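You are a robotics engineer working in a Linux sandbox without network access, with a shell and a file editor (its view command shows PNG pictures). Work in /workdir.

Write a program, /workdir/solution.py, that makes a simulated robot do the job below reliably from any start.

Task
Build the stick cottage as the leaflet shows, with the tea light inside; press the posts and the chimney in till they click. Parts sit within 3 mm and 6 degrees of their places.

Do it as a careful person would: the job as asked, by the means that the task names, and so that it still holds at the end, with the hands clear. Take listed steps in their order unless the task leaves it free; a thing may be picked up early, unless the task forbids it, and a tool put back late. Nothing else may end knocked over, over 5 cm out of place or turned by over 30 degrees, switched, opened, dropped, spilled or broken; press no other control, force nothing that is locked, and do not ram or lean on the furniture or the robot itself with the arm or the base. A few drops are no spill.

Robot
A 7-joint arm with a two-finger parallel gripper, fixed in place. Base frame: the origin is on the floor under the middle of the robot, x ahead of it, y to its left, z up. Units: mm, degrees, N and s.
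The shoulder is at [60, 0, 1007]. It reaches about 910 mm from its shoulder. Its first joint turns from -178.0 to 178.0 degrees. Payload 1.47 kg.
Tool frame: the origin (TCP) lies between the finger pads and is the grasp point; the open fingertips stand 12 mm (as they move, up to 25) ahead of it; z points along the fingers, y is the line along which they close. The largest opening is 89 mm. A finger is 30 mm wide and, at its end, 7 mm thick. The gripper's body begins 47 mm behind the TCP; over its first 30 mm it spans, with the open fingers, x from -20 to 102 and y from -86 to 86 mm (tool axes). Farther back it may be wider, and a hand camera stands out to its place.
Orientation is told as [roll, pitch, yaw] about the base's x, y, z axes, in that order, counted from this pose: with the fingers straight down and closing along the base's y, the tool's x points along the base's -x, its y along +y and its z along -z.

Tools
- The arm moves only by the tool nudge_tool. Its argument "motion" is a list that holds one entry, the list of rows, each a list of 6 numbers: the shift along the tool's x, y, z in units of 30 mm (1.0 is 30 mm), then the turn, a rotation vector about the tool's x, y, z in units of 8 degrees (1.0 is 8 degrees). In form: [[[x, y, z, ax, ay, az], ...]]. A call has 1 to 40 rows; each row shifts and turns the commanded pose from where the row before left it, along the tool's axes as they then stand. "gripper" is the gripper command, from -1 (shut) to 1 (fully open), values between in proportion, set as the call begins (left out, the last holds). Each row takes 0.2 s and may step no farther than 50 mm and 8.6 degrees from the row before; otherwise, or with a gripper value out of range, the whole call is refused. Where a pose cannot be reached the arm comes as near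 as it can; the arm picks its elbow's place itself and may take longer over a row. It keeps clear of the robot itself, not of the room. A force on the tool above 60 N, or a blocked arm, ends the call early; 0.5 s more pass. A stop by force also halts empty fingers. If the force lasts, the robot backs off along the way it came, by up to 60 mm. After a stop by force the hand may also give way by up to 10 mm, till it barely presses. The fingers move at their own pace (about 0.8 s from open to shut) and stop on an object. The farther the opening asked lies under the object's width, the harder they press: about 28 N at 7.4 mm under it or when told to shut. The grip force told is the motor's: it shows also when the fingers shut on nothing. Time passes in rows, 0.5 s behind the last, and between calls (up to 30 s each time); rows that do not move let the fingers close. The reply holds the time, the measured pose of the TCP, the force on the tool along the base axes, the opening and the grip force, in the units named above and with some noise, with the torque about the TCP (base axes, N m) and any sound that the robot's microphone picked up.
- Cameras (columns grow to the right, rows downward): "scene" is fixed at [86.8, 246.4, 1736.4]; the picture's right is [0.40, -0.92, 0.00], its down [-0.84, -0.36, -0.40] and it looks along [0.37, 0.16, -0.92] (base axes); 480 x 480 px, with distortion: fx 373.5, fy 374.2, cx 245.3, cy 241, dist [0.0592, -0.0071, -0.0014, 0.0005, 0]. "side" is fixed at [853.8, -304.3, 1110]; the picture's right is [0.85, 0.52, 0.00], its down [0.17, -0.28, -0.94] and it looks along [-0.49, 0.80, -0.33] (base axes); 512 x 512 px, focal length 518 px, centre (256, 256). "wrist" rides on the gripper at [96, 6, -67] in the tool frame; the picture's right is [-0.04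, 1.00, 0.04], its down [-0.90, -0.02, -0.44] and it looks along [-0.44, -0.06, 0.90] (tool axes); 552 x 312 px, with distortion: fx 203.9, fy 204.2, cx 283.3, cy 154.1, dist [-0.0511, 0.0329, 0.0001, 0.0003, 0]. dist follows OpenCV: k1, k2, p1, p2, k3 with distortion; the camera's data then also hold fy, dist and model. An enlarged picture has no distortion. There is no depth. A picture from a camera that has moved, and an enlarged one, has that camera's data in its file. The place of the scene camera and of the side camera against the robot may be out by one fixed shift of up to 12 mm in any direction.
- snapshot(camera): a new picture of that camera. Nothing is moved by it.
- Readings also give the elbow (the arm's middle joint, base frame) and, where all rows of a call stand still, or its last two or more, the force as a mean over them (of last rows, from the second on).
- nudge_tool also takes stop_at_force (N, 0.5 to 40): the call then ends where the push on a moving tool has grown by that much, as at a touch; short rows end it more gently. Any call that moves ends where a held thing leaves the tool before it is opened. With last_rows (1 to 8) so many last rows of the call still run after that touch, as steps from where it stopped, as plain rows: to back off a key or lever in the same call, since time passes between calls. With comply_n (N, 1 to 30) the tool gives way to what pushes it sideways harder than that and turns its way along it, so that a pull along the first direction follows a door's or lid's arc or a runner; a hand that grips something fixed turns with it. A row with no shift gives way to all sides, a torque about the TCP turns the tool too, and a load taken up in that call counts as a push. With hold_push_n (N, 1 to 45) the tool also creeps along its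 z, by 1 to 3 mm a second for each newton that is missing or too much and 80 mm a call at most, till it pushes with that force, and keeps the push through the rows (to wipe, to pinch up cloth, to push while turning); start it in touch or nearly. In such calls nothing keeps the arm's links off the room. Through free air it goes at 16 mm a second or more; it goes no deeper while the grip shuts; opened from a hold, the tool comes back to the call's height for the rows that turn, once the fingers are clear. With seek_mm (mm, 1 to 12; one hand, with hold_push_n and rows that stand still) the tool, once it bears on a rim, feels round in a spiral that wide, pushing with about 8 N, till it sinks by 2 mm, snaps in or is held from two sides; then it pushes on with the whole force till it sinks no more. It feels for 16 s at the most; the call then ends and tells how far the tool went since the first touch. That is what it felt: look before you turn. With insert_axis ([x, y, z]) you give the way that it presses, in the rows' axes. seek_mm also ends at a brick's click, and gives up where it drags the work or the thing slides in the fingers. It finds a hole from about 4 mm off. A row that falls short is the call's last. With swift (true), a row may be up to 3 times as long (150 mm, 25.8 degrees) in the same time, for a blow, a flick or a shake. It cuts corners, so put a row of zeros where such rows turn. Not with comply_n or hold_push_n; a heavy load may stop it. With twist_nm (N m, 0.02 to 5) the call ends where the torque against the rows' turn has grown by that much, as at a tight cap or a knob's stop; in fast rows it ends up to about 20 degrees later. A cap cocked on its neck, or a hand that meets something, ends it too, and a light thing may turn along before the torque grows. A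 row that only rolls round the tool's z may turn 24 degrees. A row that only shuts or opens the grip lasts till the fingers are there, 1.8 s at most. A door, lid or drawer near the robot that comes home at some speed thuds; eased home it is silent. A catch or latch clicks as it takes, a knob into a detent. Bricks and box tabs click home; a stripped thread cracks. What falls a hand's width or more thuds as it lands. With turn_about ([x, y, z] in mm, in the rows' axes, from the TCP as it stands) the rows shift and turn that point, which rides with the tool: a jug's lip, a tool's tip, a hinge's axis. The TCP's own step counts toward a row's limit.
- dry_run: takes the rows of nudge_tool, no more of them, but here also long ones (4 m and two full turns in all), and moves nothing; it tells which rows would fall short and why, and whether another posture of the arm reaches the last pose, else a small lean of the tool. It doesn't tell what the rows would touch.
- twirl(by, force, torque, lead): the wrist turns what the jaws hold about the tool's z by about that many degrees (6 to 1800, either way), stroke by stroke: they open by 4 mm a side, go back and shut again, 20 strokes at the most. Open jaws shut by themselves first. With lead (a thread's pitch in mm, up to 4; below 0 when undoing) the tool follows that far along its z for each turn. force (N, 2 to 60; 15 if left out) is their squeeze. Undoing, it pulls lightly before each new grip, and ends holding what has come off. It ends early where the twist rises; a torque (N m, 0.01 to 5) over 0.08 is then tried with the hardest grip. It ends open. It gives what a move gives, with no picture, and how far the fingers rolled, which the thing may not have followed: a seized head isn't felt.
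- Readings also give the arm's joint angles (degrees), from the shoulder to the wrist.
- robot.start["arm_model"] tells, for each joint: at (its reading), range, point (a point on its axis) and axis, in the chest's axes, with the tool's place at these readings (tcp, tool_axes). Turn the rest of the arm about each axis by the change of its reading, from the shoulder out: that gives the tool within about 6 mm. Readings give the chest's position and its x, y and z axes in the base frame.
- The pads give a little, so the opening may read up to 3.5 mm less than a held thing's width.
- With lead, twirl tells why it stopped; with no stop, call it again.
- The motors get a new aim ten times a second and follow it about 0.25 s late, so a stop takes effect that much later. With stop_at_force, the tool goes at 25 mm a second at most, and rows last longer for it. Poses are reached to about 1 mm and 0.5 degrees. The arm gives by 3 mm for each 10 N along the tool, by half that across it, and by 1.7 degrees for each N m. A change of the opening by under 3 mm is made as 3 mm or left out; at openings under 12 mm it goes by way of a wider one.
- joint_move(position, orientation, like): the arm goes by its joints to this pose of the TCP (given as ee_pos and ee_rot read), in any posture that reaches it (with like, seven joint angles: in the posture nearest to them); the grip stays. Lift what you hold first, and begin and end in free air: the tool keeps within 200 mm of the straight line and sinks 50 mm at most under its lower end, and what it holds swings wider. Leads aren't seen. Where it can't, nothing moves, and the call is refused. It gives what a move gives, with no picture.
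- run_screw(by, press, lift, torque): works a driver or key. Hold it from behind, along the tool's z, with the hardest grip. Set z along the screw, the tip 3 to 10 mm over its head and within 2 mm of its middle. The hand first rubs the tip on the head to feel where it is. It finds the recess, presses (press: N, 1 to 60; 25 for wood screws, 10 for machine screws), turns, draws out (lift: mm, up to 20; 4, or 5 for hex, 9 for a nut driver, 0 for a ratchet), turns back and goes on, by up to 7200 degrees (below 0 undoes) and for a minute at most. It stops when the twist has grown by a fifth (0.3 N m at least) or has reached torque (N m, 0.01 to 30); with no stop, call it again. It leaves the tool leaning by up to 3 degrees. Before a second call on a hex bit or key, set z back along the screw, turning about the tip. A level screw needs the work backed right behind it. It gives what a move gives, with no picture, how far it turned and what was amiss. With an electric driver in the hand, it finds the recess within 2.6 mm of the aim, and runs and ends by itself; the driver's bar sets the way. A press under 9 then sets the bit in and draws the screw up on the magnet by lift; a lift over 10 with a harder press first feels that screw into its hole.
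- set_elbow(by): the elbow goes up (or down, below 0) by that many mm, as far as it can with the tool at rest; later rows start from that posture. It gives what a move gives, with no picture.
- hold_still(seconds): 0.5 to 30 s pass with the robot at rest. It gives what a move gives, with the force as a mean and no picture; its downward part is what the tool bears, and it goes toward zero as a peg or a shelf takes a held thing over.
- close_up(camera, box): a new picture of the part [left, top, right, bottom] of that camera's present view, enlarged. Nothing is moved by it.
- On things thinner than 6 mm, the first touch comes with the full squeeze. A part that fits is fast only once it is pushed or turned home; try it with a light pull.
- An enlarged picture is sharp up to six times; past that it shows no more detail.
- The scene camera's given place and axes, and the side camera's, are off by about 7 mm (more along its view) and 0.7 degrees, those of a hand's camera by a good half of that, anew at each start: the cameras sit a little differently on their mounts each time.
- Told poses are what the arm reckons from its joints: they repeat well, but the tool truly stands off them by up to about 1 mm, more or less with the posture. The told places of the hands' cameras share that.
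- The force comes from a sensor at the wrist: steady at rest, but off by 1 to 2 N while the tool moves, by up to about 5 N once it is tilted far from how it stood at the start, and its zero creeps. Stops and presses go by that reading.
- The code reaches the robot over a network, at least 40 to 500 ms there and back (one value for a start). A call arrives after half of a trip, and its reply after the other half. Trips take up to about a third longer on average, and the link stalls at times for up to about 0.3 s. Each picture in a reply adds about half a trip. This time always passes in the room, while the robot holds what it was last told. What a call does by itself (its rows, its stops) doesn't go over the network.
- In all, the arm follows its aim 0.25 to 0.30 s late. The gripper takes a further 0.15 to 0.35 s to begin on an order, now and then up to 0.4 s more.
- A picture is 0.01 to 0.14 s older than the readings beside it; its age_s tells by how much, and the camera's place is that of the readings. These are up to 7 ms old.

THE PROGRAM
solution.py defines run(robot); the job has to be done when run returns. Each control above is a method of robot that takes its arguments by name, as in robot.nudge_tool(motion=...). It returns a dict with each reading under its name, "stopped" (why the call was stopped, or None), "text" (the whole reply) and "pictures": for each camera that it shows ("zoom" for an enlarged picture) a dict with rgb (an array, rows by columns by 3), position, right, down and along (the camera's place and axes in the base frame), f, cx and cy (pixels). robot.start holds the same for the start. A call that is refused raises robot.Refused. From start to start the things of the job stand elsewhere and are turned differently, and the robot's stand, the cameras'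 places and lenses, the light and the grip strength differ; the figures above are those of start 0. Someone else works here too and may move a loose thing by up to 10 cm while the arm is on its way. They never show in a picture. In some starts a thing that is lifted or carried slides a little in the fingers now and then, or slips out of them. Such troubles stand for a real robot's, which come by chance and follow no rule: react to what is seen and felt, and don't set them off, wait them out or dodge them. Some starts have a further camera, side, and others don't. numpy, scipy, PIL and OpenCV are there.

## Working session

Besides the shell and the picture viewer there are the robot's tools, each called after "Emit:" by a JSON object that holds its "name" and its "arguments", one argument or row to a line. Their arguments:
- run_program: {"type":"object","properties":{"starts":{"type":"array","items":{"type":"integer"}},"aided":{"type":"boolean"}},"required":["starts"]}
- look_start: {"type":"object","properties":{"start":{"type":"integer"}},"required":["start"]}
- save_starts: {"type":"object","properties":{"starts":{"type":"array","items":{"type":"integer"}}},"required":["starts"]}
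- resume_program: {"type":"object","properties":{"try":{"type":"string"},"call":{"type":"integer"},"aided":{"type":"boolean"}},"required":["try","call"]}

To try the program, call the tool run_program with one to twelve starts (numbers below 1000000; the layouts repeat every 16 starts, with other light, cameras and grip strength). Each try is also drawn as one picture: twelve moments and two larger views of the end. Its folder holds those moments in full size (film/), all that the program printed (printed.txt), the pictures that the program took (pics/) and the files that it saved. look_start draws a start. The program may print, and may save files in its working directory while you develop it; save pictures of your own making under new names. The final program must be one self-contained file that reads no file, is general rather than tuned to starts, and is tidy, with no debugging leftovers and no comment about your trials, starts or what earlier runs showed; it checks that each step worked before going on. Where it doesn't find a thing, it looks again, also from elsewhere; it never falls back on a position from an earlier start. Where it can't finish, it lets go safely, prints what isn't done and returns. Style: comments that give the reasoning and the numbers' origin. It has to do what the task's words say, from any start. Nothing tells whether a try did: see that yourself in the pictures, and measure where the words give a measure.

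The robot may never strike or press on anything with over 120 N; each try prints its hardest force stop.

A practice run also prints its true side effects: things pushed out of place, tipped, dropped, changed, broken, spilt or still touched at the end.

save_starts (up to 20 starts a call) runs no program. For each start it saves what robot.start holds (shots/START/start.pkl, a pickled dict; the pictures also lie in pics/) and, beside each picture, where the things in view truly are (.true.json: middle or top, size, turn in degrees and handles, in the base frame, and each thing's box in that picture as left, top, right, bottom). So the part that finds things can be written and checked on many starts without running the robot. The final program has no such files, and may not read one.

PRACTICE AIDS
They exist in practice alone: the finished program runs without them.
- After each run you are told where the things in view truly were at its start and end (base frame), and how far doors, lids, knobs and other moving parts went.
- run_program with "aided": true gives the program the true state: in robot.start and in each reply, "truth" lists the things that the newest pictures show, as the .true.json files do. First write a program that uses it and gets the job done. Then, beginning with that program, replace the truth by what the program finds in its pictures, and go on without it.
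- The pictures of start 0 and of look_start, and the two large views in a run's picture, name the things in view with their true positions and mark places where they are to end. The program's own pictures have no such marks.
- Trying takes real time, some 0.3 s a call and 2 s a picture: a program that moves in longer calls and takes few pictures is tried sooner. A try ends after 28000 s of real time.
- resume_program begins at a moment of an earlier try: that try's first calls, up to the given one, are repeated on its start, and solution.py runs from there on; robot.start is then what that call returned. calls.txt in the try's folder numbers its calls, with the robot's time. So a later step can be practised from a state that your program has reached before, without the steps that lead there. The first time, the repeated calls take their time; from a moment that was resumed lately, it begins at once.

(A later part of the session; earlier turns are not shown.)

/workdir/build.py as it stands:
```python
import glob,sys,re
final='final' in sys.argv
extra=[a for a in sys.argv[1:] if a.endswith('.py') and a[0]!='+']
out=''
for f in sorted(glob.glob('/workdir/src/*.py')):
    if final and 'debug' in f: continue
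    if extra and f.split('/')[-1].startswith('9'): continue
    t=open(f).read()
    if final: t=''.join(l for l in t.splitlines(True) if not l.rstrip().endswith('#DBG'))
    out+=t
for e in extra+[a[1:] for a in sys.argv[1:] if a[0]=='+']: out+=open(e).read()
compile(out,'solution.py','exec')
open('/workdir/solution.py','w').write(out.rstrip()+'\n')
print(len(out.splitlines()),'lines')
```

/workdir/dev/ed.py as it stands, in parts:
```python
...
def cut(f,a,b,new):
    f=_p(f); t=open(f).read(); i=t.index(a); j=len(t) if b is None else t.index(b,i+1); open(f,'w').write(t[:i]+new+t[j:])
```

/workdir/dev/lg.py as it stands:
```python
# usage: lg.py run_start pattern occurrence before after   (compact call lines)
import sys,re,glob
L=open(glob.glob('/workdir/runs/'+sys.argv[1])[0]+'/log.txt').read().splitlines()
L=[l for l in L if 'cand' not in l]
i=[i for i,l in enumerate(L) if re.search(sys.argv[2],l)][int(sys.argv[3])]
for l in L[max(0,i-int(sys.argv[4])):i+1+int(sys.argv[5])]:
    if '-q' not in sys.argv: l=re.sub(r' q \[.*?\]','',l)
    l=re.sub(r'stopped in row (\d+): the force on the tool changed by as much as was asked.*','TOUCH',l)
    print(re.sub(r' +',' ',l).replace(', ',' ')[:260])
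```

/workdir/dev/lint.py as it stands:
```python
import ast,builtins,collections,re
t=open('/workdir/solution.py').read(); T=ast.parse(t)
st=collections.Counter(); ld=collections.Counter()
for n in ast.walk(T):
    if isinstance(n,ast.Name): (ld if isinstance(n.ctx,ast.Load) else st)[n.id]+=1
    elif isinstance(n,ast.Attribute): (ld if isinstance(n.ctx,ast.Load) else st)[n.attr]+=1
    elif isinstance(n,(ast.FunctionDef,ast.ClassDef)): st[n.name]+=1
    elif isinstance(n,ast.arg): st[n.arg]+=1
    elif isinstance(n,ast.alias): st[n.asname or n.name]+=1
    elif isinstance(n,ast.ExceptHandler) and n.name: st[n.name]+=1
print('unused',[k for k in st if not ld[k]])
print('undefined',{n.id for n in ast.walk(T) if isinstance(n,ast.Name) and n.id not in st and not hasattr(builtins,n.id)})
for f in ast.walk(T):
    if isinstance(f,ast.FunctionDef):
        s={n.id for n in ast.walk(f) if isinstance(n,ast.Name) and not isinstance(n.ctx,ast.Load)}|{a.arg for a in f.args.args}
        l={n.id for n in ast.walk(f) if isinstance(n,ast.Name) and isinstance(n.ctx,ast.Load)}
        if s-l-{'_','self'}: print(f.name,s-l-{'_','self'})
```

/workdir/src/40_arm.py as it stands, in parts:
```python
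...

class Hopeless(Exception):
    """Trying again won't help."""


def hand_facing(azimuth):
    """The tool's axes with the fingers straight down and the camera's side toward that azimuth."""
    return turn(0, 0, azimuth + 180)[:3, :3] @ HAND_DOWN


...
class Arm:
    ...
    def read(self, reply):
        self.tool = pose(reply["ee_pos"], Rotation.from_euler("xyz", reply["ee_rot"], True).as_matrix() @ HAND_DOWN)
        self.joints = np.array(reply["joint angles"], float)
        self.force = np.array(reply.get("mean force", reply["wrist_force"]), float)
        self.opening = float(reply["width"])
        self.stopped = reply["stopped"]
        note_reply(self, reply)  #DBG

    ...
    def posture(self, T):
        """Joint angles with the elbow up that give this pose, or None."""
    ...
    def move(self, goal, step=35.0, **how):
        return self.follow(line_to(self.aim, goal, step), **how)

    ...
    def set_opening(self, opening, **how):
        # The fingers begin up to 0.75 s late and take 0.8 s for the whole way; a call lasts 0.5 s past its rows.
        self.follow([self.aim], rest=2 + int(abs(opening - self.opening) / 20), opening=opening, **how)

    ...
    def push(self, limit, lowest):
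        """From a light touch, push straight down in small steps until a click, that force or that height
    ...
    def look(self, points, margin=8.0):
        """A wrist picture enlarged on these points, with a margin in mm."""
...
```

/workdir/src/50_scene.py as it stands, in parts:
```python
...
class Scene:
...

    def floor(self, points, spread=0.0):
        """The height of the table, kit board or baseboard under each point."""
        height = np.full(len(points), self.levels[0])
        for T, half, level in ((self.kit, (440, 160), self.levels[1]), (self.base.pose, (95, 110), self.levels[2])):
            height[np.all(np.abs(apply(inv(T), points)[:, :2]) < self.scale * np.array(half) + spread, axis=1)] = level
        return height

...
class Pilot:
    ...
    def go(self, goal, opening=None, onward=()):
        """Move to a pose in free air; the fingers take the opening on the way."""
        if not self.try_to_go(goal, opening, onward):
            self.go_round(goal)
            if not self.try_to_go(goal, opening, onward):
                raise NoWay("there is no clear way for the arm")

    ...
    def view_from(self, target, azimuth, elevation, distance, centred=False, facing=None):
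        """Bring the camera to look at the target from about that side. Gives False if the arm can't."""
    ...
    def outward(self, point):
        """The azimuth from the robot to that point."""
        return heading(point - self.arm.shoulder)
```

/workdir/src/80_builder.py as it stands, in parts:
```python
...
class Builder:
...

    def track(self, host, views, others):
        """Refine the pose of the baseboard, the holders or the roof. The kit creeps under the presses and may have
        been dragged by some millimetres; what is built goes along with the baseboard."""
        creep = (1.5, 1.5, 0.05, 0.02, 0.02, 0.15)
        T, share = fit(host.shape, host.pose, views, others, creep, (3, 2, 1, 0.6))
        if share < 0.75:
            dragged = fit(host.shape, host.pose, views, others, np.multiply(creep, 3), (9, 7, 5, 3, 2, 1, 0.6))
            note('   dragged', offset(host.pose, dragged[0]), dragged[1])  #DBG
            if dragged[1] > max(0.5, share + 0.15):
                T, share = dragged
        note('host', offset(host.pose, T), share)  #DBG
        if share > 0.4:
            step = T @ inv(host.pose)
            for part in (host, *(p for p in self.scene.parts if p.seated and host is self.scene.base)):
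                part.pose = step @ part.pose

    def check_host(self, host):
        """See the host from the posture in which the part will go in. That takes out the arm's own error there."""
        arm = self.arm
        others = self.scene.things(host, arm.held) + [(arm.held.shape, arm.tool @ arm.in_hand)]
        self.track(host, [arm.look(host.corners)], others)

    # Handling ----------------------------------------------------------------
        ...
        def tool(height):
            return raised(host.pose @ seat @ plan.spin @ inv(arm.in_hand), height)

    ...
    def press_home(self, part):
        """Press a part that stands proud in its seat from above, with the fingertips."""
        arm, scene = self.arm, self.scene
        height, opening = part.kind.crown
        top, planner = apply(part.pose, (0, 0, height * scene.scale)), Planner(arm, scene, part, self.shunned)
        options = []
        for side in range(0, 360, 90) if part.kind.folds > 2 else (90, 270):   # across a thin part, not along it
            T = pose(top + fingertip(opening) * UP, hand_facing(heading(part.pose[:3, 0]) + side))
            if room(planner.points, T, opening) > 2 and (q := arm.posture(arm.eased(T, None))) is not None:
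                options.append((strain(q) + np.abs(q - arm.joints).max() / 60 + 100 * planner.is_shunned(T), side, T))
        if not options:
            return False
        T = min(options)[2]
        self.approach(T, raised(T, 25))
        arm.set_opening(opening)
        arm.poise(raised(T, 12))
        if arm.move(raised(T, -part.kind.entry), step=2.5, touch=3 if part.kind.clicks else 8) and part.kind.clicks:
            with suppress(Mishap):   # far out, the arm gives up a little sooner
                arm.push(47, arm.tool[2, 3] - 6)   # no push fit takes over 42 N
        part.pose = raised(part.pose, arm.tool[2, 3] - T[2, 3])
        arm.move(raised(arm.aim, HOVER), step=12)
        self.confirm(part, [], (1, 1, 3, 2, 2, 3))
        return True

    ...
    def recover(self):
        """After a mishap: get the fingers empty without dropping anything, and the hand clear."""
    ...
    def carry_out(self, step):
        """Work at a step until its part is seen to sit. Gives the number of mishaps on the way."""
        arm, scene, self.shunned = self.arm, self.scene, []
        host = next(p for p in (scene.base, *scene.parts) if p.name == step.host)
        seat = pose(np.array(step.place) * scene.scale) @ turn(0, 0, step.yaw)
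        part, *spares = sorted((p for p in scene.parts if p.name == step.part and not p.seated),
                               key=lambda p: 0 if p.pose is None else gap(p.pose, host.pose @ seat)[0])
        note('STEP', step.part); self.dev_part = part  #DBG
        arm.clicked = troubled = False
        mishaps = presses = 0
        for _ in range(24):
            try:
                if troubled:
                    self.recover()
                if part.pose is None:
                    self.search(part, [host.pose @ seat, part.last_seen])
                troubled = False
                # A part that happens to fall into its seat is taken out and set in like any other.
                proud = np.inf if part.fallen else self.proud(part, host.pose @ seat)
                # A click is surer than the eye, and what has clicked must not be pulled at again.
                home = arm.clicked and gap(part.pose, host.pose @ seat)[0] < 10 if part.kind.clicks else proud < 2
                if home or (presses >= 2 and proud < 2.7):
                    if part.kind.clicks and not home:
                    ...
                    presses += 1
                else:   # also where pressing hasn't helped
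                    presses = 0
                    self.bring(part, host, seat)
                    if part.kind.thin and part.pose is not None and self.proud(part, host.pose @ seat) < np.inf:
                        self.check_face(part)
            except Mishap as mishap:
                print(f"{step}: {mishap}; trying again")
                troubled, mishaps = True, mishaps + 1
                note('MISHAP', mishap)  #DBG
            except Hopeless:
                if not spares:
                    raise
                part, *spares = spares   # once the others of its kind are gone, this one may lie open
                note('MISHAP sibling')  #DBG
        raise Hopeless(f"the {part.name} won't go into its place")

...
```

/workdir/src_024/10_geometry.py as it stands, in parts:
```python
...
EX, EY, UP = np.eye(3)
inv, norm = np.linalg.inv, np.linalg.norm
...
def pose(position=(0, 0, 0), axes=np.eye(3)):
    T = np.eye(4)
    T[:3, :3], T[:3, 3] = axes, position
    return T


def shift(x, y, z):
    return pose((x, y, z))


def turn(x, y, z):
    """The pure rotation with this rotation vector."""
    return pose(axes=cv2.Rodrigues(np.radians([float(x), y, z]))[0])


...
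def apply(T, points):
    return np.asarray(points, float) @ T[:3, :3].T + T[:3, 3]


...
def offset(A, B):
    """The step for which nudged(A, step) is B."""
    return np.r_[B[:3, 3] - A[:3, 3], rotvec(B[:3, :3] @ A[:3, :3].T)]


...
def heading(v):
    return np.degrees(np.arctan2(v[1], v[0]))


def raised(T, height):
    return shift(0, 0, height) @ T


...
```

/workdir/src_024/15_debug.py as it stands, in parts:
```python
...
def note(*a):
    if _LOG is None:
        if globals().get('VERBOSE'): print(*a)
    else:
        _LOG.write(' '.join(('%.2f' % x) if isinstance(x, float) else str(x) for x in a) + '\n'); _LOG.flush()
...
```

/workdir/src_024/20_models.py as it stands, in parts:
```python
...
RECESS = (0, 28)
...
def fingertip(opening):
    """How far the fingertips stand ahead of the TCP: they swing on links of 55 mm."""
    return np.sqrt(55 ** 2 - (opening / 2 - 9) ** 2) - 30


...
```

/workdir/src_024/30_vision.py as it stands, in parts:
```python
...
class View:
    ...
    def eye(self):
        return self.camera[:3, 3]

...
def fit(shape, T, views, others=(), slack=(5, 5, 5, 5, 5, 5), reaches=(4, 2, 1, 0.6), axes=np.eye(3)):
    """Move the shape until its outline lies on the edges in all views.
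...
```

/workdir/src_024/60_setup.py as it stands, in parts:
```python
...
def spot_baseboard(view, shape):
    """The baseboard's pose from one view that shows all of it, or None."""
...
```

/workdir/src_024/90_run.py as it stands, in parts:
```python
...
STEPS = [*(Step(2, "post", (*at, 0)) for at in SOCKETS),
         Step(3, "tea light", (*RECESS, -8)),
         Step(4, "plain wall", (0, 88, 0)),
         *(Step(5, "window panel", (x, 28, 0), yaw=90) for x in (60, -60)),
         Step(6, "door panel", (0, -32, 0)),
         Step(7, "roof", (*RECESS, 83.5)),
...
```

```bash
cd /workdir && python3 dev/lg.py 027_start416 'from the side' 0 24 14; echo ======; python3 dev/lg.py 027_start422 'from the side' 0 26 4; python3 dev/lg.py 027_start422 'searched door' 0 0 14; cat dev/drop.py
```

```text
 .329 t504/625 [390.1 547.6 918.9] [-0.4 0.0 -128.2] F [1.5 1.7 0.6] w 2.00 
 .330 t505/627 [389.9 547.1 919.0] [-0.2 -0.6 -127.7] F [1.1 2. 0.2] w 2.00 
 .331 t506/630 [390.0 546.9 918.7] [-0.6 -0.4 -128.0] F [ 0.4 0.2 -0.2] w 2.00 
 .332 t510/636 [390.2 547.3 889.9] [-0.2 -0.2 -127.9] F [ 0.5 1.4 -1. ] w 2.00 TOUCH
 .333 t511/638 [390.3 547.6 889.2] [-0.2 -0.3 -127.9] F [-0. 0.7 0.2] w 2.00 
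 .334 t513/641 [390.5 547.7 887.1] [-0.2 -0.3 -127.9] F [0.2 0.8 0.1] w 2.00 
 .335 t514/643 [390.2 547.8 885.2] [0.0 0.2 -127.9] F [-0. 0.5 -0.2] w 2.00 
 .336 t516/645 [390.1 547.6 886.0] [0.0 0.1 -127.9] F [-0.1 0.3 -0.6] w 2.00 
 .337 t519/651 [390.1 547.8 846.0] [0.0 0.2 -127.9] F [-0.2 -0.1 0.8] w 2.00 TOUCH
 .338 t520/653 [390.2 547.7 846.0] [-0.1 0.2 -127.8] F [-0.7 0.2 3. ] w 2.00 
 .339 t522/655 [390.1 547.8 845.9] [0.0 0.3 -127.9] F [-0.2 -0.2 5.9] w 2.00 
 .340 t523/657 [390.1 547.5 846.0] [0.0 0.2 -127.8] F [-0.3 0.5 0.9] w 2.00 
lowered [0.59 0.66 9.82]
 .341 t525/659 [390.2 547.3 846.0] [0.0 0.2 -127.8] F [ 0. 0.3 -0. ] w 12.00 
 pic 109
 .343 t527/661 [390.5 547.0 900.7] [0.0 0.2 -127.8] F [ 0.1 0.2 -0.2] w 12.00 
 pic 110
confirm [-0.2 0.16 -1.27 -0.21 0.02 -0.23]
 shown 0.74
 shown 0.73
sits [0.13 0.85 8.55] 0.42
 .346 t533/664 [433.6 453.5 898.4] [-13.2 -6.1 -178.7] F [ 0.3 0.4 -0.1] w 88.80 
 pic 111
face [-0.71 -0.96 -1.27 0.26 -0.21 0.03] 0.16
MISHAP the window panel doesn't show as it should from the side
 .348 t535/666 [433.5 440.2 951.6] [-13.2 -6.1 -178.7] F [0.2 0.4 0.1] w 88.80 
 .350 t538/667 [488.3 498.8 953.3] [-16.2 -1.3 -149.2] F [ 0.2 0.5 -0. ] w 88.80 
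 pic 112
 pic 113
 pic 114
 pic 115
 .356 t545/672 [384.9 463.0 961.0] [-0.1 -7.6 88.9] F [ 0.1 0.5 -0.1] w 88.80 
 pic 116
 pic 117
 pic 118
 pic 119
 .361 t548/675 [384.9 463.0 960.9] [-0.1 -7.6 88.9] F [ 0.1 0.5 -0.1] w 88.80 {'out of reach approached as far as the arm can': 'row 1'}
 .363 t553/677 [226.5 501.8 915.1] [-27.8 38.3 141.3] F [-0.6 0.8 0. ] w 88.80 
 pic 120
======
 .657 t867/1064 [414.8 451.9 905.3] [-0.3 -0.4 140.1] F [ 2.7 -2.9 1.2] w 2.00 
 .658 t868/1066 [415.0 451.6 903.2] [-0.4 -0.4 140.1] F [ 3. -2.8 1.3] w 2.00 
 .659 t869/1068 [414.7 451.3 900.0] [0.1 -0.5 140.4] F [ 3. -2.4 0.8] w 2.00 
 .660 t870/1070 [414.7 451.6 900.1] [0.0 -0.4 140.4] F [ 2.7 -2.5 -0.5] w 2.00 
 .661 t872/1072 [414.6 451.9 896.0] [0.0 -0.2 140.4] F [ 2. -2.3 -0.4] w 2.00 TOUCH
 .662 t873/1074 [414.5 451.8 895.5] [-0.1 -0.2 140.3] F [ 2.7 -2.8 1.2] w 2.00 
 .663 t874/1075 [414.6 451.6 892.8] [-0.2 -0.3 140.3] F [ 2.3 -2.1 1. ] w 2.00 
 .664 t875/1077 [414.2 451.4 892.8] [-0.3 -0.2 140.2] F [ 3. -2.2 -0.1] w 2.00 
 .665 t879/1085 [414.6 451.6 835.6] [-0.5 -0.5 139.9] F [ 0.8 -1. -0.3] w 2.00 TOUCH
 .666 t881/1087 [414.7 451.8 835.5] [-0.5 -0.5 139.8] F [-0.8 -1.7 3. ] w 2.00 
 .667 t882/1089 [414.5 451.9 835.4] [-0.7 -0.3 139.8] F [-0.1 -1. 4. ] w 2.00 
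 .668 t883/1091 [414.5 452.0 835.4] [-0.4 -0.3 140.0] F [-1. -3.3 7.4] w 2.00 
 .669 t884/1092 [414.8 451.7 835.7] [-0.5 -0.6 139.9] F [ 0.4 -1.4 0.5] w 2.00 
lowered [0.61 0.05 9.76]
 .670 t886/1094 [414.8 451.7 835.7] [-0.5 -0.6 139.9] F [ 0.2 -0.5 -0.2] w 12.00 
 pic 191
 .672 t888/1095 [414.9 451.1 890.6] [-0.5 -0.6 139.9] F [ 0.2 -0.2 -0.5] w 12.00 
 pic 192
confirm [ 0.05 -0.12 -1.47 0.15 0.97 -0.21]
 shown 0.72
 shown 0.75
sits [ 1.34 -0.39 8.28] 1.18
 .674 t889/1096 [414.9 451.2 890.4] [-0.5 -0.6 139.9] F [-0.2 -0.2 -0.5] w 12.00 {'out of reach approached as far as the arm can': 'row 1'}
 .676 t893/1098 [317.7 419.4 885.6] [-13.3 -5.7 89.2] F [ 0.2 -0.3 -0.4] w 88.80 
 pic 193
face [-1.21 0.57 -6. -1.03 -1.07 -0.2 ] 0.47
MISHAP the door panel doesn't show as it should from the side
 .678 t894/1099 [317.8 419.5 885.6] [-13.3 -5.7 89.2] F [ 0.3 0. -0.3] w 88.80 {'out of reach approached as far as the arm can': 'row 1'}
 .680 t898/1102 [493.7 426.0 948.7] [-0.4 -7.4 166.6] F [ 0.1 -0. -0.2] w 88.80 
 pic 194
 pic 195
searched door panel 0.68 [415.02 452.37 780.29]
sits [-0.94 1.47 0.53] 1.01
 .705 t928/1132 [298.1 431.4 999.2] [-0.1 27.4 -164.9] F [ 0.1 -0.3 -0.4] w 88.80 
 pic 210
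 .708 t931/1134 [364.0 451.3 1035.0] [0.1 0.2 129.9] F [-0.1 -0. -0.3] w 88.80 
 pic 211
host [-0.84 0.51 0. 0. 0. -0.39] 0.90
inspect post [-0.45 0.05 0.05 -0.09 -0.13 0.06]
inspect post [ 0.79 0.54 -0.02 -0.02 0.16 0.03]
inspect post [-0.04 -0.02 0.06 -0.02 -0.01 0.07]
inspect post [ 0.56 -0.05 -0.01 -0.01 0.09 0.01]
inspect tea light [ 0.61 0.06 0.03 -0.01 -0.01 0.01]
 shown 1.00
 shown 1.00
inspect plain wall [-0.2 0.14 -0.02 -0.02 -0.09 0.23]

_WHICH = {'plain wall': 1, 'window panel': 1, 'door panel': 1, 'roof': 1, 'chimney': 1, 'tea light': 1, 'fence': 1, 'post': 1}
_DRAG = {'fence': 1}
_try, _carry = Pilot.try_to_go, Builder.carry_out
def _try_to_go(self, goal, opening=None, onward=()):
    arm = self.arm
    if arm.held is not None and _WHICH[arm.held.name] > 0:
        arm.raise_elbow()
        for up, way in self.routes(goal, arm.opening):
            way = up + way
            if arm.can_follow(way + list(onward)):
                _WHICH[arm.held.name] -= 1
                k = int(np.random.default_rng(int(abs(goal[0, 3]) * 100)).integers(1, max(2, len(way) - 2)))
                arm.follow(way[:k], rest=0)
                with suppress(Mishap): arm.follow(way[k:k + 4] or way[-1:], opening=arm.opening + 10)
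                with suppress(Mishap): arm.set_opening(0)
                raise Mishap('DROPPED')
    return _try(self, goal, opening, onward)
def _carry_out(self, step):
    try: return _carry(self, step)
    except Hopeless as e:
        note('Hopeless', e)
        if step.part in ('post', 'roof'): raise
        self.recover()
        self.dev_part.seated = True; STEPS.remove(step)
Pilot.try_to_go, Builder.carry_out = _try_to_go, _carry_out
_bring = Builder.bring
def _bring2(self, part, host, seat):
    if _DRAG.get(part.name) and abs(part.pose[2, 2]) < 0.7:
        _DRAG[part.name] = 0
        return self.shove(part, Planner(self.arm, self.scene, part, self.shunned))
    return _bring(self, part, host, seat)
Builder.bring = _bring2
```

```bash
cd /workdir && cat dev/ed.py && cp -r src src_027 && python3 - <<'E'
import re
p='/workdir/src/80_builder.py'; t=open(p).read()
def sub(a,b):
    global t
    assert t.count(a)==1,(t.count(a),a)
    t=t.replace(a,b)
sub('''                arm.push(47, arm.tool[2, 3] - 6)   # no push fit takes over 42 N
''','''                arm.push(47, arm.tool[2, 3] - 6)   # no push fit takes over 42 N
            arm.set_opening(opening + 10)   # the push folds the fingers inward, where they would pinch a post's pin
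''')
sub('''        been dragged by some millimetres; what is built goes along with the baseboard."""''',
'''        been dragged by some millimetres. Gives the share of the outline that fits."""''')
sub('''        if share > 0.4:
            step = T @ inv(host.pose)
            for part in (host, *(p for p in self.scene.parts if p.seated and host is self.scene.base)):
                part.pose = step @ part.pose
''','''        if share > 0.4:
            self.scene.relocate(host, T)
        return share
''')
sub('''        self.track(host, [arm.look(host.corners)], others)
''','''        if self.track(host, [arm.look(host.corners)], others) < 0.25 and host is self.scene.base:
            raise Astray("the baseboard isn't where it was")

    def search_baseboard(self):
        """Find the baseboard anew, from three sides, after it has been moved."""
        base, pilot = self.scene.base, self.pilot
        views = [self.arm.look(base.corners, 100) for aside in (90, 180, -90)
                 if pilot.view_from(base.middle, pilot.outward(base.middle) + aside, 68, 420, centred=True)]
        for view in views:
            if (T := spot_baseboard(view, base.shape)) is not None:
                note('baseboard', offset(base.pose, fit(base.shape, T, views)[0]))  #DBG
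                return self.scene.relocate(base, fit(base.shape, T, views)[0])
        raise Hopeless("the baseboard is nowhere to be seen")
''')
sub('''        arm.clicked = troubled = False
        mishaps = presses = 0
''','''        arm.clicked, trouble = False, None
        mishaps = presses = 0
''')
sub('''                if troubled:
                    self.recover()
''','''                if trouble is not None:
                    self.recover()
                if isinstance(trouble, Astray):
                    self.search_baseboard()
''')
sub('''                troubled = False
''','''                trouble = None
''')
sub('''troubled, mishaps = True, mishaps + 1''','''trouble, mishaps = mishap, mishaps + 1''')
open(p,'w').write(t)
p='/workdir/src/40_arm.py'; t=open(p).read()
sub('''class Hopeless(Exception):''','''class Astray(Mishap):
    """The baseboard has been moved by more than can be followed."""


class Hopeless(Exception):''')
open(p,'w').write(t)
p='/workdir/src/50_scene.py'; t=open(p).read()
sub('''    def floor(self, points, spread=0.0):''','''    def relocate(self, thing, T):
        """Note a thing's new pose. What is built goes along with the baseboard."""
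        step = T @ inv(thing.pose)
        for part in (thing, *(p for p in self.parts if p.seated and thing is self.base)):
            part.pose = step @ part.pose

    def floor(self, points, spread=0.0):''')
open(p,'w').write(t)
E
cat > dev/astray.py <<'E'

# test: never press posts in while held; after the second post, carry the baseboard aside
_put, _carry = Builder.put, Builder.carry_out
Builder.put = lambda self, plan, host, seat, press=False: _put(self, plan, host, seat, False)
def _carry_out(self, step):
    r = _carry(self, step)
    if step == STEPS[1]:
        arm, sc = self.arm, self.scene
        # push the whole kit board sideways by its front edge
        spot = apply(sc.kit, np.array([0, -160, 0]) * sc.scale + (0, -22, -5))
        T = pose(spot + fingertip(0) * UP, hand_facing(heading(sc.kit[:3, 0]) + 180))
        if arm.posture(T) is None: T = T @ turn(0, 0, 180)
        self.pilot.go(raised(T, 100), 0)
        arm.move(T, step=8)
        with suppress(Mishap): arm.move(pose(sc.kit[:3, 1] * 35) @ T, step=3)
        arm.move(raised(arm.tool, 100), step=10)
    if step == STEPS[4]: del STEPS[5:]
    return r
Builder.carry_out = _carry_out
E
python3 build.py +dev/astray.py && python3 dev/lint.py
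```

```text
def _p(f): return '/workdir/'+(f if f.endswith('.py') else 'src/%s.py'%f)
def sub(f,a,b,c=1):
    f=_p(f); t=open(f).read(); assert a in t,(f,a); open(f,'w').write(t.replace(a,b,c))
def cut(f,a,b,new):
    f=_p(f); t=open(f).read(); i=t.index(a); j=len(t) if b is None else t.index(b,i+1); open(f,'w').write(t[:i]+new+t[j:])
2345 lines
unused ['run', '__init__', '__getattr__', '__str__', '_', 'dev_part']
undefined set()
__init__ {'_LOG'}
```

Emit:
{"name": "run_program", "arguments": {
  "starts": [418,419,421,423],
  "aided": true
}}

```text
start 418: the program ran to its end; ended at 490 s after 336 calls; force stops 0; side effects: none; picture: runs/028_start418/film.png
truly, at the start (base frame, mm): plain wall panel middle [170.0, 608.0, 780.0], turned -36.0 degrees; window panel middle [56.0, 692.0, 780.0], turned -36.0 degrees; window panel middle [109.0, 525.0, 780.0], turned -36.0 degrees; door panel middle [-5.0, 608.0, 780.0], turned -36.0 degrees; battery tea light middle [313.0, 158.0, 752.0], turned -173.0 degrees; stick roof middle [600.0, 316.0, 776.0], turned 169.0 degrees; picket fence middle [480.0, 122.0, 765.0], turned 131.0 degrees; picket fence middle [535.0, 191.0, 765.0], turned 160.0 degrees; grooved post middle [75.0, 415.0, 794.0], turned -36.0 degrees; grooved post middle [7.0, 455.0, 792.0], turned 140.0 degrees; grooved post middle [-19.0, 484.0, 794.0], turned 144.0 degrees; grooved post middle [-67.0, 518.0, 794.0], turned -36.0 degrees; chimney middle [406.0, 91.0, 750.0], turned -129.0 degrees; cottage kit board middle [261.0, 413.0, 748.0], turned -36.0 degrees; garden baseboard middle [272.0, 428.0, 750.0], turned -36.0 degrees
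truly, at the end (base frame, mm): plain wall panel middle [170.0, 608.0, 780.0], turned -36.0 degrees; window panel middle [56.0, 692.0, 780.0], turned -36.0 degrees; window panel middle [109.0, 525.0, 780.0], turned -36.0 degrees; door panel middle [-5.0, 608.0, 780.0], turned -36.0 degrees; battery tea light middle [288.0, 449.0, 769.0], turned -157.0 degrees; stick roof middle [600.0, 316.0, 776.0], turned 169.0 degrees; picket fence middle [480.0, 122.0, 765.0], turned 131.0 degrees; picket fence middle [535.0, 191.0, 765.0], turned 160.0 degrees; grooved post middle [276.0, 528.0, 797.0], turned -37.0 degrees; grooved post middle [367.0, 461.0, 797.0], turned 144.0 degrees; grooved post middle [209.0, 437.0, 797.0], turned 146.0 degrees; grooved post middle [300.0, 370.0, 797.0], turned -125.0 degrees; chimney middle [406.0, 91.0, 750.0], turned -129.0 degrees; garden baseboard middle [273.0, 428.0, 750.0], turned -36.0 degrees; cottage kit board middle [261.0, 413.0, 748.0], turned -36.0 degrees
The cottage is built.

start 419: the program ran to its end; ended at 734 s after 506 calls; force stops 0; side effects: none; picture: runs/028_start419/film.png
truly, at the start (base frame, mm): plain wall panel middle [677.0, 13.0, 772.0], turned -103.0 degrees; window panel middle [708.0, 153.0, 772.0], turned -103.0 degrees; window panel middle [575.0, 36.0, 772.0], turned -103.0 degrees; door panel middle [591.0, 184.0, 772.0], turned 69.0 degrees; battery tea light middle [335.0, -408.0, 752.0], turned 8.0 degrees; stick roof middle [591.0, -469.0, 768.0], turned -98.0 degrees; picket fence middle [386.0, -477.0, 757.0], turned 80.0 degrees; picket fence middle [453.0, -486.0, 757.0], turned 76.0 degrees; grooved post middle [458.0, 0.0, 784.0], turned 62.0 degrees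; grooved post middle [473.0, 81.0, 786.0], turned -103.0 degrees; grooved post middle [486.0, 139.0, 786.0], turned -103.0 degrees; grooved post middle [499.0, 196.0, 786.0], turned -12.0 degrees; chimney middle [329.0, -482.0, 742.0], turned 179.0 degrees
truly, at the end (base frame, mm): plain wall panel middle [694.0, 10.0, 772.0], turned -103.0 degrees; window panel middle [725.0, 150.0, 772.0], turned -103.0 degrees; window panel middle [591.0, 33.0, 772.0], turned -103.0 degrees; door panel middle [571.0, 196.0, 737.0], turned 73.0 degrees; battery tea light middle [594.0, -164.0, 760.0], turned 12.0 degrees; stick roof middle [608.0, -473.0, 768.0], turned -98.0 degrees; picket fence middle [427.0, -485.0, 736.0], turned 79.0 degrees; picket fence middle [471.0, -490.0, 744.0], turned 78.0 degrees; grooved post middle [663.0, -120.0, 789.0], turned 77.0 degrees; grooved post middle [638.0, -231.0, 789.0], turned -102.0 degrees; grooved post middle [551.0, -95.0, 789.0], turned 168.0 degrees; grooved post middle [527.0, -207.0, 789.0], turned -102.0 degrees; chimney middle [343.0, -488.0, 743.0], turned -161.0 degrees; garden baseboard middle [569.0, -158.0, 742.0], turned -102.0 degrees; cottage kit board middle [550.0, -153.0, 740.0], turned -103.0 degrees
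The cottage is built.

start 421: the program ran to its end; ended at 1017 s after 864 calls; force stops 0; side effects: none; picture: runs/028_start421/film.png
truly, at the start (base frame, mm): plain wall panel middle [537.0, 536.0, 773.0], turned -57.0 degrees; window panel middle [459.0, 657.0, 773.0], turned -57.0 degrees; window panel middle [448.0, 478.0, 773.0], turned -57.0 degrees; door panel middle [370.0, 600.0, 773.0], turned -57.0 degrees; battery tea light middle [586.0, 159.0, 753.0], turned 66.0 degrees; stick roof middle [704.0, 158.0, 769.0], turned -179.0 degrees; picket fence middle [672.0, -7.0, 758.0], turned 123.0 degrees; picket fence middle [764.0, 35.0, 758.0], turned 124.0 degrees; grooved post middle [376.0, 386.0, 787.0], turned -57.0 degrees; grooved post middle [344.0, 436.0, 787.0], turned 123.0 degrees; grooved post middle [311.0, 486.0, 787.0], turned -57.0 degrees; grooved post middle [267.0, 514.0, 785.0], turned 113.0 degrees; chimney middle [860.0, -47.0, 735.0], turned 120.0 degrees
truly, at the end (base frame, mm): plain wall panel middle [555.0, 545.0, 773.0], turned -57.0 degrees; window panel middle [477.0, 667.0, 773.0], turned -57.0 degrees; window panel middle [465.0, 488.0, 773.0], turned -57.0 degrees; door panel middle [388.0, 610.0, 773.0], turned -57.0 degrees; battery tea light middle [608.0, 350.0, 761.0], turned 96.0 degrees; stick roof middle [719.0, 166.0, 769.0], turned -179.0 degrees; picket fence middle [708.0, 15.0, 737.0], turned 123.0 degrees; picket fence middle [800.0, 57.0, 737.0], turned 124.0 degrees; grooved post middle [626.0, 430.0, 790.0], turned -58.0 degrees; grooved post middle [688.0, 332.0, 790.0], turned 123.0 degrees; grooved post middle [529.0, 368.0, 790.0], turned -147.0 degrees;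 grooved post middle [591.0, 270.0, 790.0], turned 33.0 degrees; chimney middle [860.0, -47.0, 735.0], turned 120.0 degrees; garden baseboard middle [586.0, 335.0, 743.0], turned -57.0 degrees; cottage kit board middle [569.0, 325.0, 740.0], turned -57.0 degrees
The cottage is built.

start 423: the program ran to its end; ended at 260 s after 198 calls; force stops 1, the hardest at 87 N; side effects: none; picture: runs/028_start423/film.png
truly, at the start (base frame, mm): plain wall panel middle [465.0, 421.0, 779.0], turned -53.0 degrees; window panel middle [379.0, 537.0, 779.0], turned -53.0 degrees; window panel middle [380.0, 358.0, 779.0], turned -53.0 degrees; door panel middle [290.0, 463.0, 779.0], turned 170.0 degrees; battery tea light middle [367.0, 101.0, 755.0], turned 40.0 degrees; stick roof middle [657.0, 75.0, 775.0], turned 18.0 degrees; picket fence middle [619.0, -125.0, 764.0], turned 124.0 degrees; picket fence middle [696.0, -76.0, 764.0], turned 130.0 degrees; grooved post middle [315.0, 261.0, 793.0], turned 127.0 degrees; grooved post middle [289.0, 289.0, 791.0], turned 131.0 degrees; grooved post middle [244.0, 357.0, 793.0], turned -53.0 degrees; grooved post middle [183.0, 411.0, 791.0], turned 145.0 degrees; chimney middle [399.0, 36.0, 741.0], turned -159.0 degrees; cottage kit board middle [495.0, 204.0, 746.0], turned -53.0 degrees; garden baseboard middle [511.0, 216.0, 749.0], turned -53.0 degrees
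truly, at the end (base frame, mm): plain wall panel middle [465.0, 421.0, 779.0], turned -53.0 degrees; window panel middle [379.0, 537.0, 779.0], turned -53.0 degrees; window panel middle [380.0, 358.0, 779.0], turned -53.0 degrees; door panel middle [290.0, 464.0, 779.0], turned 170.0 degrees; battery tea light middle [366.0, 101.0, 755.0], turned 40.0 degrees; stick roof middle [657.0, 75.0, 775.0], turned 18.0 degrees; picket fence middle [619.0, -125.0, 764.0], turned 124.0 degrees; picket fence middle [696.0, -76.0, 764.0], turned 130.0 degrees; grooved post middle [544.0, 313.0, 796.0], turned 127.0 degrees; grooved post middle [613.0, 220.0, 796.0], turned 127.0 degrees; grooved post middle [244.0, 357.0, 793.0], turned -53.0 degrees; grooved post middle [183.0, 411.0, 791.0], turned 145.0 degrees; chimney middle [399.0, 36.0, 741.0], turned -159.0 degrees; cottage kit board middle [495.0, 204.0, 746.0], turned -53.0 degrees; garden baseboard middle [511.0, 216.0, 749.0], turned -53.0 degrees
Stopped: stopped in row 13: the force on the tool passed its limit at 87 N (the readings a
```

```bash
cd /workdir && export OMP_NUM_THREADS=1 OPENBLAS_NUM_THREADS=1 && python3 dev/sm.py 28; grep -h -E '^(baseboard|host|   dragged)' runs/028_start419/log.txt | head -30; echo; grep -h -E '^(baseboard|host|   dragged)' runs/028_start421/log.txt | head -30; python3 dev/lg.py 028_start423 'passed its limit' 0 5 1;  grep -h "snap" runs/028_start*/log.txt | sed -E 's/.* F (\[[^]]*\]) w ([0-9.]+).*/\2/' | tr '\n' ' '
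```

```text
418(L2) t489 snaps 4 BUILT creep 0.7 n13 worst 410.2 imney tilt 180| post@142:SLID; post@262:SLID; post@264:the post meets something before it should; post@267:SLIP; s0.77
419(L3) t733 snaps 4 BUILT creep 18.1 n13 worst 441.1 imney tilt 90| post@216:SLID; post@225:rim; post@228:the post isn't where it was; s0.90; post:detour; post@335:SLID; post@345:rim; post@348:the post isn't where it was; s0.80; post:detour; tea @446:the tea light isn't where it was; s0.82
421(L5) t1016 snaps 4 BUILT creep 18.8 n13 worst 499.8 imney tilt 90| post@211:the post isn't where it was; s0.81; post@259:rim; post@268:rim; post@279:rim; post@290:rim; post@300:rim; post@309:rim; post@320:rim; post@331:rim; post@332:the post doesn't go in; post@366:rim; post@376:rim; post@388:rim; post@397:rim; post@407:rim; post@419:rim; post@428:rim; post@439:rim; post@440:the post doesn't go in; post@449:the post isn't where it was; s0.90; post:detour; post@490:SLIP; s0.90; post:detour; post@525:the hand met something on its way to the post; s0.78; post:detour; post@560:the hand met something on its way to the post; s0.79; post:detour; post@595:the hand met something on its way to the post; s0.79; post:detour; post@644:the post isn't where it was; s0.81; post@726:the post isn't where it was; s0.81; tea @806:the tea light isn't where it was; s0.79
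423(L7) t260 snaps 2 FAIL creep 0.2 n13 worst 331.4 panel tilt 85| 
host [ 0.06 -0.08  0.01 -0.    0.   -0.01] 0.86
host [ 0.36  0.32 -0.01 -0.   -0.   -0.11] 0.92
   dragged [ 1.01  0.26 -0.14  0.02 -0.    0.27] 0.46
host [ 0.06  0.5  -0.01  0.   -0.    0.13] 0.45
   dragged [ 0.09  0.23  0.   -0.   -0.    0.  ] 0.19
host [-0.24  0.08  0.   -0.   -0.    0.03] 0.21
   dragged [17.39 -3.66 -0.05 -0.01 -0.    0.02] 0.82
host [17.39 -3.66 -0.05 -0.01 -0.    0.02] 0.82
host [-0.72 -0.69 -0.01 -0.   -0.    0.2 ] 0.93
host [ 0.17  0.02 -0.02 -0.    0.    0.01] 0.87
   dragged [-2.65  0.85  0.01 -0.    0.    0.  ] 0.12
host [ 0.12  0.43  0.   -0.    0.    0.  ] 0.03
host [ 0.22  0.18 -0.04 -0.   -0.    0.09] 0.81
host [-0.21 -0.86 -0.   -0.   -0.    0.05] 0.92
   dragged [-0.19  0.33 -0.18 -0.    0.01 -0.03] 0.71
host [-0.17  0.29 -0.02 -0.   -0.   -0.04] 0.71
host [-0.18 -0.06  0.   -0.    0.    0.03] 0.88

host [-0.26  0.11 -0.02  0.    0.   -0.01] 0.91
host [ 1.03  0.3  -0.02 -0.   -0.   -0.  ] 0.84
   dragged [-1.45 -2.17 -0.01 -0.01  0.   -0.31] 0.30
host [-1.48 -2.03 -0.   -0.    0.   -0.14] 0.31
   dragged [-1.14 -2.13 -0.01 -0.01 -0.   -0.31] 0.31
host [-1.12 -2.04 -0.   -0.    0.   -0.15] 0.30
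   dragged [-1.23 -2.33 -0.   -0.    0.   -0.35] 0.29
host [-1.31 -2.2  -0.   -0.    0.   -0.15] 0.32
   dragged [-1.09 -2.13 -0.01 -0.01 -0.   -0.36] 0.30
host [-1.1  -1.98 -0.   -0.    0.   -0.18] 0.32
   dragged [-1.06 -2.07 -0.01 -0.01 -0.   -0.36] 0.31
host [-1.01 -1.96 -0.   -0.    0.   -0.18] 0.31
   dragged [-1.32 -2.21 -0.01 -0.   -0.   -0.34] 0.30
host [-1.28 -2.09 -0.   -0.    0.   -0.18] 0.30
   dragged [-1.26 -2.11 -0.02 -0.01  0.   -0.35] 0.31
host [-1.29 -1.89 -0.   -0.    0.   -0.12] 0.32
   dragged [-1.04 -1.83 -0.01 -0.    0.   -0.37] 0.31
host [-0.99 -1.62 -0.   -0.    0.   -0.15] 0.30
   dragged [-0.13 -1.33 -0.15  0.02  0.02 -0.31] 0.48
host [ 0.09 -1.01 -0.01  0.   -0.   -0.13] 0.46
   dragged [ 0.02 -0.18 -0.07  0.01  0.01 -0.18] 0.47
host [-0.01 -0.16 -0.01  0.    0.   -0.12] 0.47
   dragged [-2.39 -1.56 -0.09  0.01  0.01 -0.08] 0.48
host [ 0.   -0.   -0.02  0.    0.   -0.04] 0.47
   dragged [-1.1  -0.74  0.01  0.    0.   -0.03] 0.47
host [ 0.1   0.    0.    0.    0.   -0.03] 0.48
   dragged [-0.26 -0.09 -0.04  0.01  0.01  0.  ] 0.49
host [-0.22 -0.06 -0.01  0.    0.    0.01] 0.49
   dragged [ 0.05  0.1  -0.15  0.02  0.02 -0.01] 0.49
host [-0.25 -0.05 -0.02  0.    0.   -0.01] 0.48
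 pic 74
confirm [-0.09 0.07 0.75 0.02 0.01 -0.21]
 shown 0.94
sits [-0.01 -0.23 0.78] 0.13
 .196 t255/274 [353.8 101.0 859.0] [-0.1 -0.1 -53.5] F [0. 0. 0.2] w 0.00 
 .197 t258/277 [355.4 101.6 795.4] [0.6 -0.8 -53.9] F [-1.3 0.5 2.2] w 0.00 stopped in row 13: the force on the tool passed its limit at 87 N (the readings are from after the stop); the commanded pose is now the measured one {'stops so far': '1 the hardest at 
Traceback (most recent call last):
3.50 6.70 6.70 3.20 4.00 4.80 5.20 5.20 4.10 5.70 5.10 5.10 5.30 5.30 
```

```bash
cd /workdir && python3 - <<'E'
import sys; sys.path.insert(0,'dev')
from ed import *
cut('80_builder','    def track(self, host, views, others):','    def check_host','''    def track(self, host, views, others):
        """Refine the pose of the baseboard, the holders or the roof; gives False if it doesn't show. The kit creeps
        under the presses. If it has been dragged, the edges along the drag still fit: so look farther off too."""
        creep = np.array([1.5, 1.5, 0.05, 0.02, 0.02, 0.15])
        T, share = fit(host.shape, host.pose, views, others, creep, (3, 2, 1, 0.6))
        drags = [pose(16 * way) for way in (EX, -EX, EY, -EY) if host is self.scene.base]
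        for drag in (np.eye(4), *drags) if share < 0.75 else ():
            dragged = fit(host.shape, host.pose @ drag, views, others, 3 * creep, (9, 7, 5, 3, 2, 1, 0.6))
            note('   dragged', offset(host.pose, dragged[0]), dragged[1])  #DBG
            if dragged[1] > max(0.5, share + 0.15):
                T, share = dragged
        note('host', offset(host.pose, T), share)  #DBG
        if share > 0.4:
            self.scene.relocate(host, T)
        return share > 0.4

''')
sub('80_builder','if self.track(host, [arm.look(host.corners)], others) < 0.25 and host','if not self.track(host, [arm.look(host.corners)], others) and host')
E
cat > dev/astray.py <<'E'

# test: after the second post, drag the kit (odd starts by x) or lift the baseboard out of its stops
_carry = Builder.carry_out
def _carry_out(self, step):
    r = _carry(self, step)
    if step == STEPS[1]:
        arm, sc = self.arm, self.scene
        spot = apply(sc.base.pose, np.array([*RECESS, -5]) * sc.scale)
        T = pose(spot + fingertip(0) * UP, hand_facing(self.pilot.outward(spot)))
        self.pilot.go(raised(T, 130), 0)
        arm.move(T, step=8, touch=3)
        by = -sc.kit[:3, 1] * 28 if sc.base.pose[1, 3] < 330 else -sc.kit[:3, 1] * 45 + sc.kit[:3, 0] * 45
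        with suppress(Mishap): arm.move(pose(by) @ T, step=1.5)
        arm.move(arm.tool)
        arm.move(raised(arm.tool, 130), step=10)
    if step == STEPS[4]: del STEPS[5:]
    return r
Builder.carry_out = _carry_out
E
python3 build.py +dev/astray.py && python3 dev/lint.py
```

```text
2345 lines
unused ['run', '__init__', '__getattr__', '__str__', '_', 'dev_part']
undefined set()
__init__ {'_LOG'}
```

Emit:
{"name": "run_program", "arguments": {
  "starts": [418,421],
  "aided": true
}}

```text
start 418: the program ran to its end; ended at 311 s after 207 calls; force stops 0; side effects: none; picture: runs/029_start418/film.png
truly, at the start (base frame, mm): plain wall panel middle [170.0, 608.0, 780.0], turned -36.0 degrees; window panel middle [56.0, 692.0, 780.0], turned -36.0 degrees; window panel middle [109.0, 525.0, 780.0], turned -36.0 degrees; door panel middle [-5.0, 608.0, 780.0], turned -36.0 degrees; battery tea light middle [313.0, 158.0, 752.0], turned -173.0 degrees; stick roof middle [600.0, 316.0, 776.0], turned 169.0 degrees; picket fence middle [480.0, 122.0, 765.0], turned 131.0 degrees; picket fence middle [535.0, 191.0, 765.0], turned 160.0 degrees; grooved post middle [75.0, 415.0, 794.0], turned -36.0 degrees; grooved post middle [7.0, 455.0, 792.0], turned 140.0 degrees; grooved post middle [-19.0, 484.0, 794.0], turned 144.0 degrees; grooved post middle [-67.0, 518.0, 794.0], turned -36.0 degrees; chimney middle [406.0, 91.0, 750.0], turned -129.0 degrees; cottage kit board middle [261.0, 413.0, 748.0], turned -36.0 degrees; garden baseboard middle [272.0, 428.0, 750.0], turned -36.0 degrees
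truly, at the end (base frame, mm): plain wall panel middle [170.0, 608.0, 780.0], turned -36.0 degrees; window panel middle [56.0, 692.0, 780.0], turned -36.0 degrees; window panel middle [109.0, 524.0, 780.0], turned -36.0 degrees; door panel middle [-5.0, 608.0, 780.0], turned -36.0 degrees; battery tea light middle [313.0, 158.0, 752.0], turned -173.0 degrees; stick roof middle [600.0, 316.0, 776.0], turned 169.0 degrees; picket fence middle [480.0, 121.0, 765.0], turned 131.0 degrees; picket fence middle [535.0, 191.0, 765.0], turned 160.0 degrees; grooved post middle [276.0, 528.0, 797.0], turned -36.0 degrees; grooved post middle [367.0, 461.0, 797.0], turned 54.0 degrees; grooved post middle [-19.0, 484.0, 794.0], turned 144.0 degrees; grooved post middle [-66.0, 518.0, 794.0], turned -36.0 degrees; chimney middle [406.0, 91.0, 750.0], turned -129.0 degrees; garden baseboard middle [273.0, 427.0, 750.0], turned -36.0 degrees; cottage kit board middle [261.0, 413.0, 748.0], turned -36.0 degrees; leaflet middle [490.0, 654.0, 871.0], turned -35.0 degrees
Stopped: the arm fell short of its aim. Not done: step 2 (post), step 2 (post), step 3 (te

start 421: the program ran to its end; ended at 459 s after 388 calls; force stops 0; side effects: none; picture: runs/029_start421/film.png
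truly, at the start (base frame, mm): plain wall panel middle [537.0, 536.0, 773.0], turned -57.0 degrees; window panel middle [459.0, 657.0, 773.0], turned -57.0 degrees; window panel middle [448.0, 478.0, 773.0], turned -57.0 degrees; door panel middle [370.0, 600.0, 773.0], turned -57.0 degrees; battery tea light middle [586.0, 159.0, 753.0], turned 66.0 degrees; stick roof middle [704.0, 158.0, 769.0], turned -179.0 degrees; picket fence middle [672.0, -7.0, 758.0], turned 123.0 degrees; picket fence middle [764.0, 35.0, 758.0], turned 124.0 degrees; grooved post middle [376.0, 386.0, 787.0], turned -57.0 degrees; grooved post middle [344.0, 436.0, 787.0], turned 123.0 degrees; grooved post middle [311.0, 486.0, 787.0], turned -57.0 degrees; grooved post middle [267.0, 514.0, 785.0], turned 113.0 degrees; chimney middle [860.0, -47.0, 735.0], turned 120.0 degrees
truly, at the end (base frame, mm): plain wall panel middle [518.0, 522.0, 773.0], turned -58.0 degrees; window panel middle [441.0, 644.0, 773.0], turned -58.0 degrees; window panel middle [430.0, 466.0, 773.0], turned -58.0 degrees; door panel middle [353.0, 589.0, 773.0], turned -58.0 degrees; battery tea light middle [571.0, 327.0, 761.0], turned 66.0 degrees; stick roof middle [682.0, 144.0, 769.0], turned -179.0 degrees; picket fence middle [649.0, -21.0, 758.0], turned 122.0 degrees; picket fence middle [741.0, 21.0, 758.0], turned 124.0 degrees; grooved post middle [589.0, 408.0, 790.0], turned -58.0 degrees; grooved post middle [651.0, 310.0, 790.0], turned 123.0 degrees; grooved post middle [554.0, 248.0, 790.0], turned -58.0 degrees; grooved post middle [492.0, 346.0, 790.0], turned 33.0 degrees; chimney middle [860.0, -47.0, 735.0], turned 120.0 degrees; garden baseboard middle [549.0, 313.0, 743.0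], turned -58.0 degrees; cottage kit board middle [532.0, 303.0, 740.0], turned -58.0 degrees
The cottage is built.
```

```bash
cd /workdir && export OMP_NUM_THREADS=1 OPENBLAS_NUM_THREADS=1 && python3 dev/sm.py 29; grep -h -E '^(baseboard|host|   dragged)' runs/029_start421/log.txt | head -30; python3 dev/lg.py 029_start418 'Traceback' 0 5 0
```

```text
418(L2) t311 snaps 2 FAIL creep 0.6 n13 worst 410.5 imney tilt 180| post@153:SLID
421(L5) t459 snaps 4 BUILT creep 24.3 n13 worst 502.8 imney tilt 85| post@133:SLID; post@192:the post isn't where it was; s0.81; post@258:the post isn't where it was; s0.75; tea @328:the tea light isn't where it was; s0.79
host [-0.15  0.47 -0.02  0.   -0.   -0.02] 0.89
host [-0.15 -0.93 -0.01  0.   -0.    0.02] 0.77
   dragged [-4.49 -2.64  0.01 -0.   -0.   -0.58] 0.34
   dragged [  2.89 -13.82   0.    -0.    -0.    -0.34] 0.07
   dragged [-12.99  11.12   0.    -0.    -0.    -0.33] 0.12
   dragged [14.45  9.27 -0.    0.   -0.   -0.55] 0.22
   dragged [-21.18 -13.19  -0.04  -0.    -0.    -0.58] 0.72
host [-21.18 -13.19  -0.04  -0.    -0.    -0.58] 0.72
host [ 0.71  0.35 -0.01 -0.    0.   -0.04] 0.95
host [ 0.1  -0.36 -0.02 -0.   -0.   -0.06] 0.86
host [ 0.55  0.12  0.02 -0.   -0.    0.23] 0.95
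host [-0.66  0.1  -0.02  0.    0.    0.03] 0.88
host [ 0.44  0.1   0.   -0.   -0.   -0.03] 0.92
 .202 t301/300 [298.1 394.8 782.0] [-0.1 0.2 -117.0] F [-2.4 4.1 7.5] w 0.00 
 .203 t302/303 [298.9 390.0 782.0] [-0.1 0.4 -116.8] F [-2.4 7.6 12.8] w 0.00 
 .204 t304/305 [298.9 389.9 782.0] [-0.1 0.4 -116.8] F [-2.5 7.5 12.9] w 0.00 
 .205 t307/308 [299.6 385.8 903.0] [0.1 -0.4 -116.9] F [-0.1 0.7 0.1] w 0.00 
 .206 t309/309 [300.3 381.0 893.6] [0.4 -1.1 -116.9] F [0. 0.9 0.3] w 0.00 
Traceback (most recent call last):
```

```bash
cd /workdir && python3 dev/lg.py 029_start418 'Traceback' 0 10 22 | cut -c1-200
```

```text
 shown 0.95
sits [-0.47 -0.19 0.01] 0.14
 .199 t283/282 [366.6 461.3 906.8] [0.0 0.0 -126.5] F [ 0. 0.7 -0.1] w 25.30 
 .200 t285/283 [289.9 449.4 908.3] [0.0 0.2 -117.0] F [-0.1 0.6 0.1] w 0.00 
 .201 t292/287 [288.0 450.3 777.3] [0.0 0.2 -117.0] F [0.1 0.6 0.2] w 0.00 
 .202 t301/300 [298.1 394.8 782.0] [-0.1 0.2 -117.0] F [-2.4 4.1 7.5] w 0.00 
 .203 t302/303 [298.9 390.0 782.0] [-0.1 0.4 -116.8] F [-2.4 7.6 12.8] w 0.00 
 .204 t304/305 [298.9 389.9 782.0] [-0.1 0.4 -116.8] F [-2.5 7.5 12.9] w 0.00 
 .205 t307/308 [299.6 385.8 903.0] [0.1 -0.4 -116.9] F [-0.1 0.7 0.1] w 0.00 
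 .206 t309/309 [300.3 381.0 893.6] [0.4 -1.1 -116.9] F [0. 0.9 0.3] w 0.00 
Traceback (most recent call last):
 File "solution.py" line 2318 in run
 builder.build()
 ~~~~~~~~~~~~~^^
 File "solution.py" line 2277 in build
 if self.carry_out(self.to_do()[0]) or not self.to_do():
 ~~~~~~~~~~~~~~^^^^^^^^^^^^^^^^^
 File "solution.py" line 2342 in _carry_out
 arm.move(raised(arm.tool 130) step=10)
 ~~~~~~~~^^^^^^^^^^^^^^^^^^^^^^^^^^^^^^^^
 File "solution.py" line 845 in move
 return self.follow(line_to(self.aim goal step) **how)
 ~~~~~~~~~~~^^^^^^^^^^^^^^^^^^^^^^^^^^^^^^^^^^^^^^
 File "solution.py" line 841 in follow
 raise Mishap("the arm fell short of its aim")
<run_path>.Mishap: the arm fell short of its aim

 .207 t311/310 [300.5 381.6 949.6] [0.3 -1.1 -116.9] F [0. 0.7 0.2] w 0.00 
```

```bash
cd /workdir && cat > dev/astray.py <<'E'

# test: a wrong belief of the baseboard's place at the start; searches with the house partly built
_carry = Builder.carry_out
def _carry_out(self, step):
    if step == STEPS[0]:
        self.scene.relocate(self.scene.base, self.scene.base.pose @ shift(40, -45, 0) @ turn(0, 0, 6))
    if step in (STEPS[4], STEPS[9], STEPS[11]):
        try: self.search_baseboard()
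        except Hopeless as e: note('Hopeless', e)
    return _carry(self, step)
Builder.carry_out = _carry_out
E
python3 build.py +dev/astray.py
```

```text
2338 lines
```

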